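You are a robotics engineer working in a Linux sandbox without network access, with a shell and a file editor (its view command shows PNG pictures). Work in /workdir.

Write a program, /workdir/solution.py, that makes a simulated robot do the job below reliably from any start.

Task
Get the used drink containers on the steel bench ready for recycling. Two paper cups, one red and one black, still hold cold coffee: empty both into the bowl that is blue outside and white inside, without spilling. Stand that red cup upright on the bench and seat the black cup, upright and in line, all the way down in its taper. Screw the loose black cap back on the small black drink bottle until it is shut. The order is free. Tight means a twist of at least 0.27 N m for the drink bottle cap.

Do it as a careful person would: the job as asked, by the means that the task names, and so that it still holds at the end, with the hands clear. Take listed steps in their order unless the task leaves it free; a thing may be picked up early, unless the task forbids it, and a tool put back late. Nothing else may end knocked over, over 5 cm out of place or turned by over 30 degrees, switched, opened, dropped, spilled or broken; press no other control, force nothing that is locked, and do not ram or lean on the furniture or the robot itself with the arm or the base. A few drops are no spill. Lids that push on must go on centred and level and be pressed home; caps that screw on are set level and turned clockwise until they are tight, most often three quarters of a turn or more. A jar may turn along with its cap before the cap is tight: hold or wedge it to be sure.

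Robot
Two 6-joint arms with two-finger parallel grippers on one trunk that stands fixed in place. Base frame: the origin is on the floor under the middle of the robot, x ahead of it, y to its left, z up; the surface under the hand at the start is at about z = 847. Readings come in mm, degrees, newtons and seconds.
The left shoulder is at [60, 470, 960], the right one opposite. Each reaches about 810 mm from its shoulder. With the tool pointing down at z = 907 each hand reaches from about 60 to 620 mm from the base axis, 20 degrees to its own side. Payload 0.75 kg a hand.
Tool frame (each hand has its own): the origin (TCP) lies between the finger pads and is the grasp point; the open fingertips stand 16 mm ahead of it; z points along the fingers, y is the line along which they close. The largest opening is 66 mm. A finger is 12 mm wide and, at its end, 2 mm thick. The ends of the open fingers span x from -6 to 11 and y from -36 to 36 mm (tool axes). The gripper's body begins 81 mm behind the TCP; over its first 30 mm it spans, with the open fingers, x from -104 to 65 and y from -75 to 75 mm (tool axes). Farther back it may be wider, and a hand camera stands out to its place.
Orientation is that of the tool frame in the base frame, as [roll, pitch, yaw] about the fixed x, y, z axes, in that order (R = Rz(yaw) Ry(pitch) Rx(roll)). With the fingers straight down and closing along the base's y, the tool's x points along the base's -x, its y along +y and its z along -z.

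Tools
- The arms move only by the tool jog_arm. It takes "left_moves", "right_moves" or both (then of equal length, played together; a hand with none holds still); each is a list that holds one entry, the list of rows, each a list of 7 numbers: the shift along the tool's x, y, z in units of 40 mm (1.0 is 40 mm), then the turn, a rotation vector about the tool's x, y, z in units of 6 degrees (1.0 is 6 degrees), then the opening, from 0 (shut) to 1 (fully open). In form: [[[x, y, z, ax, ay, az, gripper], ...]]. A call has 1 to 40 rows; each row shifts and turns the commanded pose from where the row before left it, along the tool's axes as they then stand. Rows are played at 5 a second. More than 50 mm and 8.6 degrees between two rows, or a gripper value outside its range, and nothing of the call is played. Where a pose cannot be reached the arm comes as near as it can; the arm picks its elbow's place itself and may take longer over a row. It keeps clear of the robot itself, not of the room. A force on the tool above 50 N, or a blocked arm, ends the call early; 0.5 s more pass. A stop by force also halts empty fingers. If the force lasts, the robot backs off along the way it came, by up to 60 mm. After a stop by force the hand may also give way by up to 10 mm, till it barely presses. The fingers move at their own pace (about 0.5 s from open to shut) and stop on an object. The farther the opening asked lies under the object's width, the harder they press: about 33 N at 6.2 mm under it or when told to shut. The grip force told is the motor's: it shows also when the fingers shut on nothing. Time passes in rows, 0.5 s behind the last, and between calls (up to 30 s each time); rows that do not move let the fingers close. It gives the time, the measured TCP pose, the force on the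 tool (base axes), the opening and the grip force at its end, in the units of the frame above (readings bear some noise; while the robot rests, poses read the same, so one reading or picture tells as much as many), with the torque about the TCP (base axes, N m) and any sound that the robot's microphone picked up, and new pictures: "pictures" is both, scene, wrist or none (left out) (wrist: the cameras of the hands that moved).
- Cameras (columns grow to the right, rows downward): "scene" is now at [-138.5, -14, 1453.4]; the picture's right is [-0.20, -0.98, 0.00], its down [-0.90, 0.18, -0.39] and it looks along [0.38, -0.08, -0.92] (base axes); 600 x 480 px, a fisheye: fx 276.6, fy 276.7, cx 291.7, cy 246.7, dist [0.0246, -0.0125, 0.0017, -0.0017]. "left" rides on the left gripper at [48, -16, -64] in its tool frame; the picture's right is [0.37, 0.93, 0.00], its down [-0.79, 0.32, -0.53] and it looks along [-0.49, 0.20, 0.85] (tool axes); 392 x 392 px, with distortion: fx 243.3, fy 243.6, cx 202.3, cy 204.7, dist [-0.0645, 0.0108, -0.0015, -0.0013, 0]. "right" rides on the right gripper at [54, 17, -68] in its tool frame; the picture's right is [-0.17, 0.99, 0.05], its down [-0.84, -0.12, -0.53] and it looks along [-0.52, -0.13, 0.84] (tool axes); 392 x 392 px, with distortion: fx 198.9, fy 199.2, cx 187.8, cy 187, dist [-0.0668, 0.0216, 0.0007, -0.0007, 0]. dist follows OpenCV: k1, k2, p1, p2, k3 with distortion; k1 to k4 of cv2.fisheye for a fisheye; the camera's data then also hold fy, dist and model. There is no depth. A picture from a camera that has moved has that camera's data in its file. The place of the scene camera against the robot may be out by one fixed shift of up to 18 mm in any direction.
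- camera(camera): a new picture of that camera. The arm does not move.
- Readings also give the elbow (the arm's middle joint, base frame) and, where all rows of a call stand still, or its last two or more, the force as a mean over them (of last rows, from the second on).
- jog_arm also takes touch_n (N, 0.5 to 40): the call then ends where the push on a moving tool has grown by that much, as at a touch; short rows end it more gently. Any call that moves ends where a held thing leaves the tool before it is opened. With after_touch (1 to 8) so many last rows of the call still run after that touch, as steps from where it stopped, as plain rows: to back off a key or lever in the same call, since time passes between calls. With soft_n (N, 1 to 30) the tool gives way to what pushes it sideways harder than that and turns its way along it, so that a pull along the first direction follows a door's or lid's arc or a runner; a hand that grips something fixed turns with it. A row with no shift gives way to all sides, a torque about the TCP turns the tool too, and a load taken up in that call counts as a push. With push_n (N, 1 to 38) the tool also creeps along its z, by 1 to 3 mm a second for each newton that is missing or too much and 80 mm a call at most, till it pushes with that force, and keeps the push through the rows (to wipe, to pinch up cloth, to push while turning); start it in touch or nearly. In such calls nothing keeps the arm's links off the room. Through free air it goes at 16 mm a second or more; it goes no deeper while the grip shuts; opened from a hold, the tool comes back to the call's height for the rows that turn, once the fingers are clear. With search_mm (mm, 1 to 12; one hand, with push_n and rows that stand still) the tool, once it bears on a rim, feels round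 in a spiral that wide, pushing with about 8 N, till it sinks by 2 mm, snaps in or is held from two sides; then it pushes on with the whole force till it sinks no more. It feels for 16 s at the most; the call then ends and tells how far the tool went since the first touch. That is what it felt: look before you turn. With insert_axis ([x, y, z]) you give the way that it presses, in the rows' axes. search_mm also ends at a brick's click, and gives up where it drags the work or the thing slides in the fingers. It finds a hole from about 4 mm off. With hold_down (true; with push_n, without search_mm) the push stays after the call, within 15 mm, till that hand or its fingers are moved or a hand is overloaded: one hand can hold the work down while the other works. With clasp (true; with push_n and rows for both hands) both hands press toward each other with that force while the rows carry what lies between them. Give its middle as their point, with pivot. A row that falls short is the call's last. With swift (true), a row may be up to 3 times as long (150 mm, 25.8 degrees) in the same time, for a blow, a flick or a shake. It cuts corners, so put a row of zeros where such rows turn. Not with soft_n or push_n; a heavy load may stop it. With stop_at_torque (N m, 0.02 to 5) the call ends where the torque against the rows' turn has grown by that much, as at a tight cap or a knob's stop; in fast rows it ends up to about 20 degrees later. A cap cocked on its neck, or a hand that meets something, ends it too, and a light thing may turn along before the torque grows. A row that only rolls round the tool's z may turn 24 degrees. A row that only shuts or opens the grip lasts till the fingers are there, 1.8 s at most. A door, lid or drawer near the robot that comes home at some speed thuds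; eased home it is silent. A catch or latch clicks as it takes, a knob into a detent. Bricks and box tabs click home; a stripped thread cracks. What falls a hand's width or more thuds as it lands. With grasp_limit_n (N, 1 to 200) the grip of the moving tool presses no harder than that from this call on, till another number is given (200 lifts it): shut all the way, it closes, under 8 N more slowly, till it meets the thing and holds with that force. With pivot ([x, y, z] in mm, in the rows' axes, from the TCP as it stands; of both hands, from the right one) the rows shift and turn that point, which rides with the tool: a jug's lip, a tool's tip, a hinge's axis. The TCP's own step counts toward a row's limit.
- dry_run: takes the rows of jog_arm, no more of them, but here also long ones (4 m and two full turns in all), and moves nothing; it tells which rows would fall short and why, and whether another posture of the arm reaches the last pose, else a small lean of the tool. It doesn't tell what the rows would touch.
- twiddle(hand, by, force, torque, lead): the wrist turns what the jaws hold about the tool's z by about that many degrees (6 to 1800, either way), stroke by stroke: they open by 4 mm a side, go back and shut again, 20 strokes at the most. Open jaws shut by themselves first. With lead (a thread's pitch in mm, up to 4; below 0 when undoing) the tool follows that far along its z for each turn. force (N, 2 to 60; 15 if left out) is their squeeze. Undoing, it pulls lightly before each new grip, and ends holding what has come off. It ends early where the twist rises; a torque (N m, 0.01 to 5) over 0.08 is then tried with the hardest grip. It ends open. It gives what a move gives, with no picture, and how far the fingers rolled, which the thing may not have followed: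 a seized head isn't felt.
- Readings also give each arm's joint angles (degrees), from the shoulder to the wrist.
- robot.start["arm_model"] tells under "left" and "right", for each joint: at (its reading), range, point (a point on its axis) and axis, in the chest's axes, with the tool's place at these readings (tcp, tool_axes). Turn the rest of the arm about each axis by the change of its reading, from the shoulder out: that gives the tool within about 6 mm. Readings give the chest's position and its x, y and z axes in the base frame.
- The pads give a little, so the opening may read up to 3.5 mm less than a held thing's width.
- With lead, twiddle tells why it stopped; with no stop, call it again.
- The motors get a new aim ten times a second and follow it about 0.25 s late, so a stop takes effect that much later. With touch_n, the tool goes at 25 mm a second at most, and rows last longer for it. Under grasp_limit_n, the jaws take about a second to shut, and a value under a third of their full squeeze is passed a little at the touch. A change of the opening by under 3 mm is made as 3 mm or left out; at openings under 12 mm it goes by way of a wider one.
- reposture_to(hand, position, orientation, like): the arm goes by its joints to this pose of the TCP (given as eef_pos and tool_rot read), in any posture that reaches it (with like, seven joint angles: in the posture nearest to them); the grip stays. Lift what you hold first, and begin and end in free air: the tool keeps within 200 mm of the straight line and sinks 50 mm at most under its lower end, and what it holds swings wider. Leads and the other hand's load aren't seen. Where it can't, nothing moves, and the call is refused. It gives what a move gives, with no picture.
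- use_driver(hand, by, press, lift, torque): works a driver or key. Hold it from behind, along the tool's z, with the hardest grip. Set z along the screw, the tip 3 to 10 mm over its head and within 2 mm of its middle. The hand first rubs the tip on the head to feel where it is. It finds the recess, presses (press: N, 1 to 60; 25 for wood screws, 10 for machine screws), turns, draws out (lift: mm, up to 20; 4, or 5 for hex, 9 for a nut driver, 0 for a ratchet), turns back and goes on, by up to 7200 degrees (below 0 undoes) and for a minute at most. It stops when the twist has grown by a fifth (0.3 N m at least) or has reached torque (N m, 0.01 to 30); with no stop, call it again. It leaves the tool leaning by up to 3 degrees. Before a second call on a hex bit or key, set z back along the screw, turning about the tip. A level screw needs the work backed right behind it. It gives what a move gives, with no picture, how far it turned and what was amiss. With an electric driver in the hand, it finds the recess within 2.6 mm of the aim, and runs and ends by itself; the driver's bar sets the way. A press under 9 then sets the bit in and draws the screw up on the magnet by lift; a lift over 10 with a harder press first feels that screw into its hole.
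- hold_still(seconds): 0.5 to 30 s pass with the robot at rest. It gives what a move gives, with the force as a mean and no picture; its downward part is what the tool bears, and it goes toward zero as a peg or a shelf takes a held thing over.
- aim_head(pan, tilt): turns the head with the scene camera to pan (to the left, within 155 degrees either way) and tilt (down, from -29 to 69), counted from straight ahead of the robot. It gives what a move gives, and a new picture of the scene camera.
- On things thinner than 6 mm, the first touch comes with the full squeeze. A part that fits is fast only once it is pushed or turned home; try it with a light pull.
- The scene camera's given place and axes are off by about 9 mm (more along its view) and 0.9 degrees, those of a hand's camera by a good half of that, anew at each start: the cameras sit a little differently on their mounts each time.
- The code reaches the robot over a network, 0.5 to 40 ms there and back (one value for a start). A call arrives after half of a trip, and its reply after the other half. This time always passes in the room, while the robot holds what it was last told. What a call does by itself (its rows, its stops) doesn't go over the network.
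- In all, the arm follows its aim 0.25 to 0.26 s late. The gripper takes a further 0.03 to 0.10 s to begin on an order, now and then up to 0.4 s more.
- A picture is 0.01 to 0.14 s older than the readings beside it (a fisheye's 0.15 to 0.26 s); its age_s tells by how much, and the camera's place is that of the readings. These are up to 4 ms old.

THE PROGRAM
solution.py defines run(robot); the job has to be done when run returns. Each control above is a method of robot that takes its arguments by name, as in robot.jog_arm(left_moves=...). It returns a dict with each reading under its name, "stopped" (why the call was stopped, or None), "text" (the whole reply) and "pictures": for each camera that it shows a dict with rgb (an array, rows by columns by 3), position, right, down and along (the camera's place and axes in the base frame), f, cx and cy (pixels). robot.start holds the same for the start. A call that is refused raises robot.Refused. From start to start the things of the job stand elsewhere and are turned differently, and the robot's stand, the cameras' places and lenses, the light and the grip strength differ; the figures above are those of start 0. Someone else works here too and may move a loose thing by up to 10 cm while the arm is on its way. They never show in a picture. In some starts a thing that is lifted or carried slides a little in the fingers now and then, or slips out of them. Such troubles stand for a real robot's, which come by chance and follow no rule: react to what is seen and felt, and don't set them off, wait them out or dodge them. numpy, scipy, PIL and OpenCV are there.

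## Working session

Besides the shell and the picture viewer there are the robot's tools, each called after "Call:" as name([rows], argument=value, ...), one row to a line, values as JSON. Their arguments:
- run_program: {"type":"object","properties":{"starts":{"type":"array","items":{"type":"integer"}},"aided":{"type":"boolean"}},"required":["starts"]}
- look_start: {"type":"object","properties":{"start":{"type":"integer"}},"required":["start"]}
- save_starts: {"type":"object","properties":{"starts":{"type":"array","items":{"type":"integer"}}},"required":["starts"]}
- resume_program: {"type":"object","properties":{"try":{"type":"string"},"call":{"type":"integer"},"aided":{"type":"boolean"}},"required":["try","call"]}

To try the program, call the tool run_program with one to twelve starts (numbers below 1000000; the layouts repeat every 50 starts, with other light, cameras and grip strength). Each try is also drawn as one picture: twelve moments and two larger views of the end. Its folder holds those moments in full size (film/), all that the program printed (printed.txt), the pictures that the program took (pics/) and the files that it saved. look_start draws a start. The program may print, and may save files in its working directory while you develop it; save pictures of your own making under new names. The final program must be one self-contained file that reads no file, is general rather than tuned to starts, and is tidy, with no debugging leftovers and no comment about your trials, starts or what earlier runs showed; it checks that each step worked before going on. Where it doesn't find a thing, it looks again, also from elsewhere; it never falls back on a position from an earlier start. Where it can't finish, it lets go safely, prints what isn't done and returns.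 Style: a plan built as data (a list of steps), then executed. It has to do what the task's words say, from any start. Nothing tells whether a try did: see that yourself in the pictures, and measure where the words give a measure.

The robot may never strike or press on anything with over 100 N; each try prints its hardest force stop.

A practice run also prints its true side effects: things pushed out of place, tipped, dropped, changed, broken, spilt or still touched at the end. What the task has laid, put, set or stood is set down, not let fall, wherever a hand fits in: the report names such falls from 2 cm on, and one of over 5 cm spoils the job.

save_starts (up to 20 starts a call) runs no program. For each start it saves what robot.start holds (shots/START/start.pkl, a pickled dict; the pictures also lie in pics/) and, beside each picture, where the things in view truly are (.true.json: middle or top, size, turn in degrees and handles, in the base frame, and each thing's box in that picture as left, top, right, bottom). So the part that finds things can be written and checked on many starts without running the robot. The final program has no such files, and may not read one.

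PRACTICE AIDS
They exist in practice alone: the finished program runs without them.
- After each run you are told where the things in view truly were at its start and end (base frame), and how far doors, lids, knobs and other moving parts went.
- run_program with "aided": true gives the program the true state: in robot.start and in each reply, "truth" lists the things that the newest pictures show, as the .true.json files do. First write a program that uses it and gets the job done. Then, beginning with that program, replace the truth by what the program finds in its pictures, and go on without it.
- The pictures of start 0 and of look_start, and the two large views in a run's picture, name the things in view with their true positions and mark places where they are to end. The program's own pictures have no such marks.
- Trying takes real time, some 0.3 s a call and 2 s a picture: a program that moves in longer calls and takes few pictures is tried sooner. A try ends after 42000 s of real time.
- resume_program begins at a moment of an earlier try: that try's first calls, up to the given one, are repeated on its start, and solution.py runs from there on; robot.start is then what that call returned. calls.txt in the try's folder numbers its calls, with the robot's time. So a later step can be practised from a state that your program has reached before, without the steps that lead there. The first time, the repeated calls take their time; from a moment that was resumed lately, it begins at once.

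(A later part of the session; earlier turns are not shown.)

Call:
run_program(starts=[34,35,53,54,56,62,67,77,80,81,105,109], aided=true)

```text
start 34: the program ran to its end; ended at 487 s after 334 calls; force stops 0; side effects: none; picture: runs/034_start34/film.png
truly, at the start (base frame, mm): used paper cup middle [370.0, -148.0, 873.0], turned 147.0 degrees; used bowl middle [552.0, 81.0, 878.0], turned 102.0 degrees; steel bench top top [616.0, 451.0, 844.0], turned -84.0 degrees; used paper cup middle [375.0, 158.0, 873.0], turned -6.0 degrees; empty drink bottle middle [540.0, -210.0, 925.0], turned -45.0 degrees; drink bottle cap middle [444.0, -166.0, 850.0], turned -103.0 degrees; used fork middle [526.0, 286.0, 854.0], turned -97.0 degrees
truly, at the end (base frame, mm): used paper cup middle [368.0, 23.0, 873.0], turned -154.0 degrees; used bowl middle [552.0, 81.0, 878.0], turned 102.0 degrees; steel bench top top [616.0, 451.0, 844.0], turned -84.0 degrees; used paper cup middle [368.0, 23.0, 900.0], turned -127.0 degrees; empty drink bottle middle [536.0, -202.0, 925.0], turned -114.0 degrees; drink bottle cap middle [536.0, -202.0, 1003.0], turned -55.0 degrees; used fork middle [526.0, 286.0, 854.0], turned -97.0 degrees
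truly, parts that move: steel bench drawer slides from 0 (shut) to 605 (open) mm: 0 at the start, 0 to 0 on the way, 0 at the end
All steps are done.

start 35: the program ran to its end; ended at 504 s after 326 calls; force stops 0; side effects: none; picture: runs/034_start35/film.png
truly, at the start (base frame, mm): used paper cup middle [284.0, 48.0, 877.0], turned -81.0 degrees; used bowl middle [442.0, -62.0, 882.0], turned -67.0 degrees; steel bench top top [620.0, 395.0, 848.0], turned -92.0 degrees; used paper cup middle [376.0, 280.0, 877.0], turned 179.0 degrees; empty drink bottle middle [568.0, -153.0, 929.0], turned -87.0 degrees; drink bottle cap middle [356.0, -178.0, 854.0], turned -127.0 degrees; used fork middle [520.0, 327.0, 859.0], turned -115.0 degrees
truly, at the end (base frame, mm): used paper cup middle [285.0, 49.0, 877.0], turned -82.0 degrees; used bowl middle [442.0, -62.0, 882.0], turned -67.0 degrees; steel bench top top [620.0, 395.0, 848.0], turned -92.0 degrees; used paper cup middle [285.0, 49.0, 905.0], turned 28.0 degrees; empty drink bottle middle [570.0, -155.0, 929.0], turned -26.0 degrees; used fork middle [520.0, 327.0, 859.0], turned -115.0 degrees; drink bottle cap middle [570.0, -155.0, 1007.0], turned -81.0 degrees
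truly, parts that move: steel bench drawer slides from 0 (shut) to 605 (open) mm: 0 at the start, 0 to 0 on the way, 0 at the end; dryer start button slides from 0 (shut) to 4 (open) mm: -0 at the start, -0 to -0 on the way, -0 at the end
All steps are done.

start 53: the program ran to its end; ended at 442 s after 254 calls; force stops 0; side effects: none; picture: runs/034_start53/film.png
truly, at the start (base frame, mm): used paper cup middle [364.0, -37.0, 888.0], turned 166.0 degrees; used bowl middle [501.0, 147.0, 893.0], turned -172.0 degrees; steel bench top top [597.0, 476.0, 859.0], turned -87.0 degrees; used paper cup middle [309.0, 114.0, 888.0], turned -91.0 degrees; empty drink bottle middle [435.0, -44.0, 940.0], turned 174.0 degrees; drink bottle cap middle [377.0, -128.0, 865.0], turned -78.0 degrees; used fork middle [448.0, 394.0, 870.0], turned -68.0 degrees; used teaspoon middle [549.0, 413.0, 866.0], turned -85.0 degrees
truly, at the end (base frame, mm): used paper cup middle [367.0, 197.0, 888.0], turned 40.0 degrees; used bowl middle [501.0, 147.0, 893.0], turned -172.0 degrees; steel bench top top [597.0, 476.0, 859.0], turned -87.0 degrees; used paper cup middle [367.0, 197.0, 916.0], turned -128.0 degrees; empty drink bottle middle [318.0, -52.0, 940.0], turned 74.0 degrees; used fork middle [448.0, 394.0, 870.0], turned -68.0 degrees; used teaspoon middle [549.0, 413.0, 866.0], turned -85.0 degrees; drink bottle cap middle [318.0, -52.0, 1018.0], turned 63.0 degrees
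truly, parts that move: steel bench drawer slides from 0 (shut) to 605 (open) mm: 0 at the start, 0 to 0 on the way, 0 at the end
All steps are done.

start 54: the program ran to its end; ended at 490 s after 317 calls; force stops 0; side effects: none; picture: runs/034_start54/film.png
truly, at the start (base frame, mm): used paper cup middle [323.0, -223.0, 873.0], turned -6.0 degrees; used bowl middle [500.0, 40.0, 878.0], turned -1.0 degrees; steel bench top top [687.0, 345.0, 844.0], turned -96.0 degrees; used paper cup middle [327.0, 11.0, 873.0], turned 40.0 degrees; empty drink bottle middle [455.0, -241.0, 925.0], turned 110.0 degrees; drink bottle cap middle [397.0, -208.0, 850.0], turned -155.0 degrees; used fork middle [501.0, 252.0, 855.0], turned -67.0 degrees
truly, at the end (base frame, mm): used paper cup middle [384.0, -103.0, 873.0], turned 8.0 degrees; used bowl middle [500.0, 40.0, 878.0], turned -1.0 degrees; steel bench top top [687.0, 345.0, 844.0], turned -96.0 degrees; used paper cup middle [384.0, -103.0, 901.0], turned 8.0 degrees; empty drink bottle middle [463.0, -223.0, 925.0], turned 95.0 degrees; drink bottle cap middle [463.0, -223.0, 1003.0], turned -26.0 degrees; used fork middle [501.0, 252.0, 855.0], turned -67.0 degrees
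truly, parts that move: steel bench drawer slides from 0 (shut) to 605 (open) mm: 0 at the start, 0 to 0 on the way, 0 at the end
Trying to empty the red cup: the left hand can't get at the red cup
All steps are done.

start 56: the program ran to its end; ended at 436 s after 293 calls; force stops 0; side effects: none; picture: runs/034_start56/film.png
truly, at the start (base frame, mm): used paper cup middle [269.0, 52.0, 885.0], turned -170.0 degrees; used bowl middle [451.0, 71.0, 890.0], turned 112.0 degrees; steel bench top top [613.0, 487.0, 856.0], turned -89.0 degrees; used paper cup middle [352.0, 268.0, 885.0], turned 105.0 degrees; empty drink bottle middle [307.0, -66.0, 937.0], turned 150.0 degrees; used fork middle [438.0, 398.0, 867.0], turned -108.0 degrees; drink bottle cap middle [384.0, -96.0, 862.0], turned -92.0 degrees; used teaspoon middle [538.0, 414.0, 863.0], turned -98.0 degrees
truly, at the end (base frame, mm): used paper cup middle [268.0, 51.0, 885.0], turned -171.0 degrees; used bowl middle [451.0, 71.0, 890.0], turned 112.0 degrees; steel bench top top [613.0, 487.0, 856.0], turned -89.0 degrees; used paper cup middle [268.0, 51.0, 914.0], turned -43.0 degrees; empty drink bottle middle [306.0, -66.0, 937.0], turned 129.0 degrees; used fork middle [438.0, 398.0, 867.0], turned -108.0 degrees; used teaspoon middle [538.0, 414.0, 863.0], turned -98.0 degrees; drink bottle cap middle [306.0, -66.0, 1015.0], turned -17.0 degrees
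truly, parts that move: steel bench drawer slides from 0 (shut) to 605 (open) mm: 0 at the start, 0 to 0 on the way, 0 at the end
Trying to set the cap on the bottle: something is in the way of the right hand
All steps are done.

start 62: the program ran to its end; ended at 523 s after 327 calls; force stops 0; side effects: none; picture: runs/034_start62/film.png
truly, at the start (base frame, mm): used paper cup middle [336.0, -66.0, 870.0], turned -152.0 degrees; used bowl middle [476.0, 53.0, 875.0], turned -94.0 degrees; steel bench top top [606.0, 523.0, 841.0], turned -86.0 degrees; used paper cup middle [345.0, 252.0, 870.0], turned 42.0 degrees; empty drink bottle middle [530.0, -171.0, 922.0], turned -7.0 degrees; drink bottle cap middle [398.0, -94.0, 847.0], turned -108.0 degrees
truly, at the end (base frame, mm): used paper cup middle [328.0, 14.0, 870.0], turned -110.0 degrees; used bowl middle [476.0, 53.0, 875.0], turned -94.0 degrees; steel bench top top [606.0, 523.0, 841.0], turned -86.0 degrees; used paper cup middle [328.0, 14.0, 898.0], turned 145.0 degrees; empty drink bottle middle [524.0, -170.0, 922.0], turned -21.0 degrees; used fork middle [430.0, 432.0, 852.0], turned -60.0 degrees; drink bottle cap middle [524.0, -170.0, 1000.0], turned 156.0 degrees; used teaspoon middle [545.0, 368.0, 848.0], turned -82.0 degrees; used teacup middle [639.0, 539.0, 876.0], turned -75.0 degrees
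truly, parts that move: steel bench drawer slides from 0 (shut) to 605 (open) mm: 0 at the start, 0 to 0 on the way, 0 at the end
Trying to set the cap on the bottle: the cap slipped out of the right hand
All steps are done.

start 67: the program ran to its end; ended at 492 s after 321 calls; force stops 0; side effects: none; picture: runs/034_start67/film.png
truly, at the start (base frame, mm): used paper cup middle [282.0, -101.0, 885.0], turned -12.0 degrees; used bowl middle [512.0, 30.0, 889.0], turned -85.0 degrees; steel bench top top [634.0, 399.0, 855.0], turned -95.0 degrees; used paper cup middle [332.0, 12.0, 885.0], turned 0.0 degrees; empty drink bottle middle [490.0, -264.0, 936.0], turned 90.0 degrees; drink bottle cap middle [343.0, -178.0, 861.0], turned -123.0 degrees; used fork middle [487.0, 254.0, 866.0], turned -130.0 degrees
truly, at the end (base frame, mm): used paper cup middle [411.0, -77.0, 885.0], turned 1.0 degrees; used bowl middle [512.0, 30.0, 889.0], turned -85.0 degrees; steel bench top top [634.0, 399.0, 855.0], turned -95.0 degrees; used paper cup middle [411.0, -77.0, 912.0], turned -29.0 degrees; empty drink bottle middle [510.0, -275.0, 936.0], turned -178.0 degrees; drink bottle cap middle [510.0, -275.0, 1015.0], turned -116.0 degrees; used fork middle [487.0, 254.0, 866.0], turned -130.0 degrees
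truly, parts that move: steel bench drawer slides from 0 (shut) to 605 (open) mm: 0 at the start, 0 to 0 on the way, 0 at the end; dryer start button slides from 0 (shut) to 4 (open) mm: -0 at the start, -0 to -0 on the way, -0 at the end
All steps are done.

start 77: the program ran to its end; ended at 399 s after 249 calls; force stops 0; side effects: litter bottle broken; litter bottle is still touched; litter bottle/cap is still touched; picture: runs/034_start77/film.png
truly, at the start (base frame, mm): used paper cup middle [321.0, 31.0, 875.0], turned -158.0 degrees; used bowl middle [476.0, 28.0, 880.0], turned -7.0 degrees; steel bench top top [635.0, 426.0, 846.0], turned -90.0 degrees; used paper cup middle [340.0, 132.0, 875.0], turned -178.0 degrees; empty drink bottle middle [452.0, -119.0, 927.0], turned 166.0 degrees; drink bottle cap middle [385.0, -168.0, 852.0], turned -129.0 degrees; used fork middle [461.0, 321.0, 857.0], turned -123.0 degrees; used teaspoon middle [548.0, 274.0, 853.0], turned -111.0 degrees
truly, at the end (base frame, mm): used paper cup middle [321.0, 30.0, 875.0], turned -158.0 degrees; used bowl middle [476.0, 28.0, 880.0], turned -7.0 degrees; steel bench top top [635.0, 426.0, 846.0], turned -90.0 degrees; used paper cup middle [321.0, 30.0, 902.0], turned -79.0 degrees; empty drink bottle middle [320.0, -80.0, 927.0], turned 72.0 degrees; drink bottle cap middle [320.0, -80.0, 1007.0], turned -143.0 degrees; used teaspoon middle [548.0, 274.0, 853.0], turned -111.0 degrees; used fork middle [461.0, 321.0, 857.0], turned -123.0 degrees
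truly, parts that move: steel bench drawer slides from 0 (shut) to 605 (open) mm: 0 at the start, 0 to 0 on the way, 0 at the end
Trying to set the cap on the bottle: the right hand doesn't see the bottle where it should be
* 2, **options)
    ~~~~~~~~~^^^^^^^^^^^^^^^^^^^^^^^^^^^^^^^^^^^^^^^^^^^^^
  File "solution.py", line 952, in play
    reply = self.rig.call("jog_arm", **{f"{self.hand}_moves": [rows[begin:begin + 40]]}, **options)
  File "solution.py", line 1918, in _c
    if 'crack' in r['text'] or r['clock'] > 900: raise SystemError
                                                 ^^^^^^^^^^^^^^^^^
SystemError

start 80: the program ran to its end; ended at 610 s after 378 calls; force stops 0; side effects: litter bottle tipped; litter bottle was pushed out of place; picture: runs/034_start80/film.png
truly, at the start (base frame, mm): used paper cup middle [377.0, 59.0, 881.0], turned 110.0 degrees; used bowl middle [505.0, 46.0, 886.0], turned 161.0 degrees; steel bench top top [630.0, 439.0, 852.0], turned -90.0 degrees; used paper cup middle [360.0, 213.0, 881.0], turned 168.0 degrees; empty drink bottle middle [536.0, -213.0, 933.0], turned 174.0 degrees; drink bottle cap middle [379.0, -160.0, 858.0], turned -58.0 degrees; used fork middle [505.0, 370.0, 862.0], turned -112.0 degrees
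truly, at the end (base frame, mm): used paper cup middle [332.0, 3.0, 881.0], turned -161.0 degrees; used bowl middle [505.0, 46.0, 886.0], turned 161.0 degrees; steel bench top top [630.0, 439.0, 852.0], turned -90.0 degrees; used paper cup middle [332.0, 3.0, 909.0], turned -97.0 degrees; empty drink bottle middle [361.0, -90.0, 911.0], turned -48.0 degrees; used fork middle [505.0, 370.0, 862.0], turned -112.0 degrees; drink bottle cap middle [380.0, -188.0, 858.0], turned -58.0 degrees; used teaspoon middle [605.0, 340.0, 859.0], turned -87.0 degrees
truly, parts that move: steel bench drawer slides from 0 (shut) to 605 (open) mm: 0 at the start, 0 to 0 on the way, 0 at the end
Trying to set the cap on the bottle: the bottle isn't standing where it was set down
Trying to set the cap on the bottle: the bottle is nowhere to be seen
Trying to set the cap on the bottle: the bottle is nowhere to be seen
Trying to set the cap on the bottle: the bottle is nowhere to be seen
Trying to stand the bottle near its old place: the bottle is nowhere to be seen
Trying to stand the bottle near its old place: the bottle is nowhere to be seen
Trying to stand the bottle near its old place: the bottle is nowhere to be seen
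Trying to stand the bottle near its old place: the bottle is nowhere to be seen
Trying to check the result: the bottle isn't seen to stand as it should
Trying to check the result: the bottle isn't seen to stand as it should
Trying to check the result: the bottle isn't seen to stand as it should
Trying to check the result: the bottle isn't seen to stand as it should
Not done: set the cap on the bottle; tighten the cap; stand the bottle near its old place; check the result

start 81: the program ran to its end; ended at 545 s after 344 calls; force stops 0; side effects: none; picture: runs/034_start81/film.png
truly, at the start (base frame, mm): used paper cup middle [461.0, 90.0, 870.0], turned -10.0 degrees; used bowl middle [569.0, 28.0, 874.0], turned -93.0 degrees; steel bench top top [709.0, 422.0, 840.0], turned -97.0 degrees; used paper cup middle [527.0, 269.0, 870.0], turned 104.0 degrees; empty drink bottle middle [555.0, -182.0, 921.0], turned -4.0 degrees; drink bottle cap middle [391.0, -142.0, 846.0], turned -78.0 degrees
truly, at the end (base frame, mm): used paper cup middle [443.0, 106.0, 870.0], turned -94.0 degrees; used bowl middle [569.0, 28.0, 874.0], turned -93.0 degrees; steel bench top top [709.0, 422.0, 840.0], turned -97.0 degrees; used paper cup middle [443.0, 106.0, 897.0], turned 79.0 degrees; empty drink bottle middle [542.0, -189.0, 921.0], turned -157.0 degrees; drink bottle cap middle [542.0, -189.0, 1000.0], turned -97.0 degrees
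truly, parts that move: steel bench drawer slides from 0 (shut) to 605 (open) mm: 0 at the start, 0 to 0 on the way, 0 at the end; pump bottle of dish soap pump slides from 0 (shut) to 13 (open) mm: -0 at the start, -0 to -0 on the way, -0 at the end; dryer start button slides from 0 (shut) to 4 (open) mm: -0 at the start, -0 to -0 on the way, -0 at the end
Trying to set the cap on the bottle: the cap slipped out of the right hand
All steps are done.

start 105: the program ran to its end; ended at 473 s after 320 calls; force stops 0; side effects: none; picture: runs/034_start105/film.png
truly, at the start (base frame, mm): used paper cup middle [440.0, 13.0, 884.0], turned 141.0 degrees; used bowl middle [567.0, -59.0, 889.0], turned -98.0 degrees; steel bench top top [639.0, 445.0, 855.0], turned -84.0 degrees; used paper cup middle [445.0, 196.0, 884.0], turned 158.0 degrees; empty drink bottle middle [529.0, -199.0, 936.0], turned -80.0 degrees; drink bottle cap middle [470.0, -166.0, 861.0], turned -105.0 degrees
truly, at the end (base frame, mm): used paper cup middle [412.0, -28.0, 884.0], turned 106.0 degrees; used bowl middle [567.0, -59.0, 889.0], turned -98.0 degrees; steel bench top top [639.0, 445.0, 855.0], turned -84.0 degrees; used paper cup middle [412.0, -28.0, 912.0], turned 7.0 degrees; empty drink bottle middle [538.0, -188.0, 936.0], turned -63.0 degrees; drink bottle cap middle [538.0, -188.0, 1014.0], turned -61.0 degrees; used fork middle [551.0, 248.0, 866.0], turned -88.0 degrees
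truly, parts that move: steel bench drawer slides from 0 (shut) to 605 (open) mm: 0 at the start, 0 to 0 on the way, 0 at the end; dryer start button slides from 0 (shut) to 4 (open) mm: -0 at the start, -0 to -0 on the way, -0 at the end
All steps are done.

start 109: the program ran to its end; ended at 557 s after 419 calls; force stops 0; side effects: litter bottle was pushed out of place; picture: runs/034_start109/film.png
truly, at the start (base frame, mm): used paper cup middle [437.0, 59.0, 889.0], turned 104.0 degrees; used bowl middle [661.0, 136.0, 894.0], turned 160.0 degrees; steel bench top top [721.0, 501.0, 860.0], turned -87.0 degrees; used paper cup middle [426.0, 167.0, 889.0], turned -59.0 degrees; empty drink bottle middle [723.0, -173.0, 941.0], turned -76.0 degrees; drink bottle cap middle [515.0, -112.0, 866.0], turned -36.0 degrees
truly, at the end (base frame, mm): used paper cup middle [440.0, 57.0, 889.0], turned 94.0 degrees; used bowl middle [661.0, 136.0, 894.0], turned 160.0 degrees; steel bench top top [721.0, 501.0, 860.0], turned -87.0 degrees; used paper cup middle [440.0, 57.0, 916.0], turned -57.0 degrees; empty drink bottle middle [418.0, 171.0, 941.0], turned -39.0 degrees
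truly, parts that move: steel bench drawer slides from 0 (shut) to 605 (open) mm: 0 at the start, 0 to 0 on the way, 0 at the end; dryer start button slides from 0 (shut) to 4 (open) mm: -0 at the start, -0 to -0 on the way, -0 at the end
Trying to set the cap on the bottle: the bottle isn't standing where it was set down
Trying to set the cap on the bottle: the things can't be brought within reach
Trying to set the cap on the bottle: the cap slipped out of the left hand
Trying to set the cap on the bottle: the right hand doesn't see the bottle where it should be
Trying to stand the bottle near its old place: the right hand doesn't see the bottle where it should be
Trying to stand the bottle near its old place: the right hand doesn't see the bottle where it should be
Trying to stand the bottle near its old place: the right hand doesn't see the bottle where it should be
Trying to stand the bottle near its old place: the right hand doesn't see the bottle where it should be
Not done: set the cap on the bottle; tighten the cap; stand the bottle near its old place
```

```bash
cd /workdir && ls && wc -l src/*.py
```

```text
abort_tail.py
ba.py
build.py
dev.py
devtail.py
ed.py
exp_moves.py
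exp_tail.py
explib.py
fing.py
fing0.py
fing1.py
geo.py
grips.py
inhand.py
mont.py
moved.py
pics
regrips.py
relyaw.py
runs
shots
show.sh
shp.py
shp2.py
shp3.py
shp4.py
shp5.py
slides.py
solution.py
src
src_030
start0
summ.py
t_coffee.py
t_dry.py
t_rack.py
t_rack2.py
t_rack3.py
t_reach.py
t_scene.py
t_stack.py
t_upper.py
t_world.py
tilt.py
tmp
twists.py
views.py
  248 src/a_geom.py
  221 src/b_vision.py
  307 src/c_world.py
  259 src/d_motion.py
  131 src/e_rig.py
  241 src/f_skills.py
  202 src/g_cups.py
  198 src/h_bottle.py
   82 src/i_plan.py
 1889 total
```

```bash
cd /workdir && cat src/h_bottle.py
```

```text
# ---------------------------------------------------------------- the bottle

WRIST_END = 155.0
OVER_MOUTH = 22.0
THREAD_PITCH = 2.8
CAP_AXIS = X * 2.5
BEARING_DOWN = 10.0
FIRM_TWIST, ENOUGH_TWIST = 0.42, 0.33
NEAR_ENOUGH = 150.0


def over_neck(hand, grip, bottle, height, beyond=0.0):
    """The upright tool pose with the cap's lower edge this high over the bottle's foot, and so far beyond it."""
    R = tool_axes(heading_of(bottle - shoulder(hand)), 90)
    return Pose(bottle + Z * height + CAP.middle - R @ (grip(CAP.middle) + X * beyond), R)


def capping_cost(world, hand, bottle):
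    """The cost for a hand to turn the cap on a bottle at this place, while the other steadies it."""
    poses = [over_neck(hand, SCREWING_GRIP, bottle, BOTTLE.height + height) for height in (-10, OVER_MOUTH)]
    planner = Planner(world, hand, ["bottle"])
    turning = planner.cost(*poses)
    if turning == np.inf or planner.joints([over_neck(hand, SCREWING_GRIP, bottle, BOTTLE.height, 30)]) is None:
        return np.inf
    return turning + cheapest(ways_to(Planner(world, OTHER[hand], ["bottle", "cap"]), STEADYING_GRIP, bottle))[0]


@dataclass
class Capping:
    """The hand that turns the cap, and where bottle and cap are to stand before that."""
    hand: str
    bottle: Shift
    cap: Shift

    def costs(self, world):
        costs = [capping_cost(world, self.hand, self.bottle.spot)]
        for shift in (self.bottle, self.cap):
            costs.append(0 if world.has_room(shift.name, shift.spot) else np.inf)
            if shift.hand:
                costs += [reach_cost(world, shift.hand, shift.name, shift.grip, place) for place in (None, shift.spot)]
            world = world.imagined({shift.name: shift.spot})
        return costs + [reach_cost(world, self.hand, "cap", SCREWING_GRIP)]


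def plan_cap_shift(rig, world, hand):
    return plan_shift(rig, world, "cap", functools.partial(reach_cost, world, hand, "cap", SCREWING_GRIP))


def plan_capping(rig, world):
    def cap_shift(hand, bottle):
        return plan_cap_shift(rig, world.imagined({"bottle": bottle}), hand)

    def bottle_shift(hand, hindrance):
        return plan_shift(rig, world, "bottle", functools.partial(capping_cost, world, hand), hindrance)

    def plan(_, hand):
        cost, bottle = bottle_shift(hand, lambda spot: cap_shift(hand, spot)[0])
        return cost, bottle and Capping(hand, bottle, cap_shift(hand, bottle.spot)[1])

    rough = [(cap_shift(hand, None)[0] + bottle_shift(hand, lambda spot: 0.0)[0], hand) for hand in HANDS]
    return cheapest_refined(rough, plan)


def meet_at_bottle(rig, hand, grip):
    """Bring one hand over the neck, and grip the bottle with the other."""
    world, holder = rig.world, rig.arms[OTHER[hand]]
    place = world.place("bottle")
    rig.arms[hand].travel(over_neck(hand, grip, place, BOTTLE.height + OVER_MOUTH))
    held = close_on(rig, holder.hand, "bottle", STEADYING_GRIP)
    world.put("bottle", (holder.pose @ held)(BOTTLE.middle), 2.0)
    if np.linalg.norm(world.place("bottle") - place) > 15:
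        rig.arms[hand].travel(over_neck(hand, grip, world.place("bottle"), BOTTLE.height + OVER_MOUTH))


def aim_at_mouth(rig, hand):
    """Look at the bottle's mouth past the cap; gives the tool pose with the cap right over it."""
    world, arm = rig.world, rig.arms[hand]
    grip = check_grip(rig, hand, around=False)
    if angle_between(grip.axis, -Z) > 12:
        raise Trouble("the cap sits askew in the fingers")
    places = []
    for beyond in (30, 24, 36, 20, 16, 12):
        lookout = over_neck(hand, grip, world.place("bottle"), BOTTLE.height + 12, beyond)
        if Planner(world, hand).joints([lookout], LOWEST - 6) is None:
            continue
        arm.slide(lookout, pace=GENTLE)
        place = world.sight_mouth(rig.picture(hand), world.place("bottle"))
        if place is None:
            continue
        for earlier in places:
            if np.linalg.norm(place - earlier) < 2.5:
                return over_neck(hand, grip, (place + earlier) / 2, BOTTLE.height + 7)
        places.append(place)
    raise Trouble("the bottle's mouth can't be seen")


def start_cap(rig):
    """Set the cap level on the neck, and turn it until the thread has drawn it in."""
    world = rig.world
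    rig.locate("bottle", "cap")
    cost, capping = plan_capping(rig, world)
    carry_out(rig, cost, capping and capping.bottle)
    hand = capping.hand
    rig.locate("bottle", "cap")
    carry_out(rig, *plan_cap_shift(rig, world, hand))
    meet_at_bottle(rig, hand, take(rig, hand, "cap", SCREWING_GRIP))
    trace("step", "seating", hand)  # DEV
    seat_cap(rig, hand)


def seat_cap(rig, hand):
    """Lower the cap over the lip, a little aside each time that it rests on it, and give it a first turn."""
    world, arm = rig.world, rig.arms[hand]

    def sunk():
        return world.bench + BOTTLE.height - (arm.pose @ grip).p[2]

    for aside in (0 * X, 0 * X, -X, Y, X, -Y):
        over = aim_at_mouth(rig, hand).shifted(aside)
        grip = world.held[hand][1]
        arm.move_to(over, within=0.9)
        trace("over", rig)  # DEV
        lower_to_touch(arm, over, 22, lag=6)
        trace("edge", (arm.pose @ grip).p[2] - world.bench, rig)  # DEV
        if sunk() > 2:
            jammed = arm.roll(WRIST_END - arm.wound, grip(CAP.middle), THREAD_PITCH, stop_at_torque=0.15)
            trace("turned", sunk(), rig)  # DEV
            if not jammed and 2 < sunk() < 14:
                del world.held[hand]
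                world.put("bottle", (arm.pose @ grip).p, 2.0)
                world.shapes["bottle"] = CAPPED_BOTTLE
                return
            arm.roll(-20 - arm.wound, grip(CAP.middle), -THREAD_PITCH)
        arm.slide(arm.pose.shifted(Z * (sunk() + 12)))
    raise Trouble("the cap doesn't find the bottle's thread")


def return_to_cap(rig):
    """Steady the bottle, and bring open fingers round the cap that is on it; gives their hand."""
    world = rig.world
    rig.locate("bottle")
    cost, shift, hand = cheapest(
        (*plan_shift(rig, world, "bottle", functools.partial(capping_cost, world, hand)), hand) for hand in HANDS)
    carry_out(rig, cost, shift)
    arm = rig.arms[hand]
    arm.set_gap(2 * CAP.radius + 18)
    meet_at_bottle(rig, hand, SCREWING_GRIP)
    arm.engaged = "cap"
    arm.move_to(over_neck(hand, SCREWING_GRIP, world.place("bottle"), SEATED_CAP))
    return hand


def twist_home(arm):
    """Turn on in small steps, pushing the bottle onto the bench so that it turns along less; tells if it got tight."""
    gap, twists = arm.reading.gap, []
    arm.roll(1, CAP_AXIS, BEARING_DOWN, step=0.4)
    while len(twists) < 20 and max(twists, default=0) < FIRM_TWIST and arm.reading.gap > gap - 1.3:
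        arm.roll(2, CAP_AXIS)
        twists.append(arm.reading.twist)
        trace("twist", arm.wound, arm.reading.twist, arm.reading.gap, arm.rig)  # DEV
    arm.roll(-1, CAP_AXIS, 3 - BEARING_DOWN, step=0.5)
    return max(twists, default=0) >= FIRM_TWIST or sum(twist > ENOUGH_TWIST for twist in twists) >= 3


def tighten_cap(rig):
    """Turn the cap, stroke by stroke, until the wrist reads a twist well over what counts as tight."""
    hand = next((hand for hand in HANDS if rig.arms[hand].engaged == "cap"), None) or return_to_cap(rig)
    arm, holder = rig.arms[hand], rig.arms[OTHER[hand]]
    holder.set_gap(NARROWEST["bottle"], grasp_limit_n=16)
    centre = flat(rig.world.place("bottle")) + Z * (arm.pose.p[2] - 1)
    for squeeze in (20, 26, 32):
        arm.set_gap(2 * CAP.radius + 14)
        arm.roll(-WRIST_END - arm.wound, np.zeros(3))
        plumb = swing(arm.pose.axis, -Z) @ arm.pose.R
        arm.move_to(Pose(centre - plumb @ CAP_AXIS, plumb))
        arm.set_gap(0, grasp_limit_n=squeeze)
        trace("regrip", rig)  # DEV
        if abs(arm.reading.gap - 2 * CAP.radius) > 3.5:
            raise Trouble("the fingers missed the cap")
        if arm.roll(2 * WRIST_END - 35, CAP_AXIS, THREAD_PITCH + 5, step=7, stop_at_torque=0.09) and twist_home(arm):
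            let_go(rig, hand, back=35)
            let_go(rig, holder.hand)
            return
    raise Trouble("the cap doesn't get tight")


def return_bottle(rig):
    """Bring the bottle back if it had to be moved far."""
    def strayed(spot):
        return np.linalg.norm(flat(spot - rig.homes["bottle"])) / NEAR_ENOUGH

    for hand in HANDS:
        rig.park(hand)
    if strayed(rig.world.place("bottle")) > 1:
        rig.locate("bottle")
        carry_out(rig, *plan_shift(rig, rig.world, "bottle", lambda spot: strayed(spot) + 5 * (strayed(spot) > 0.9)))
```

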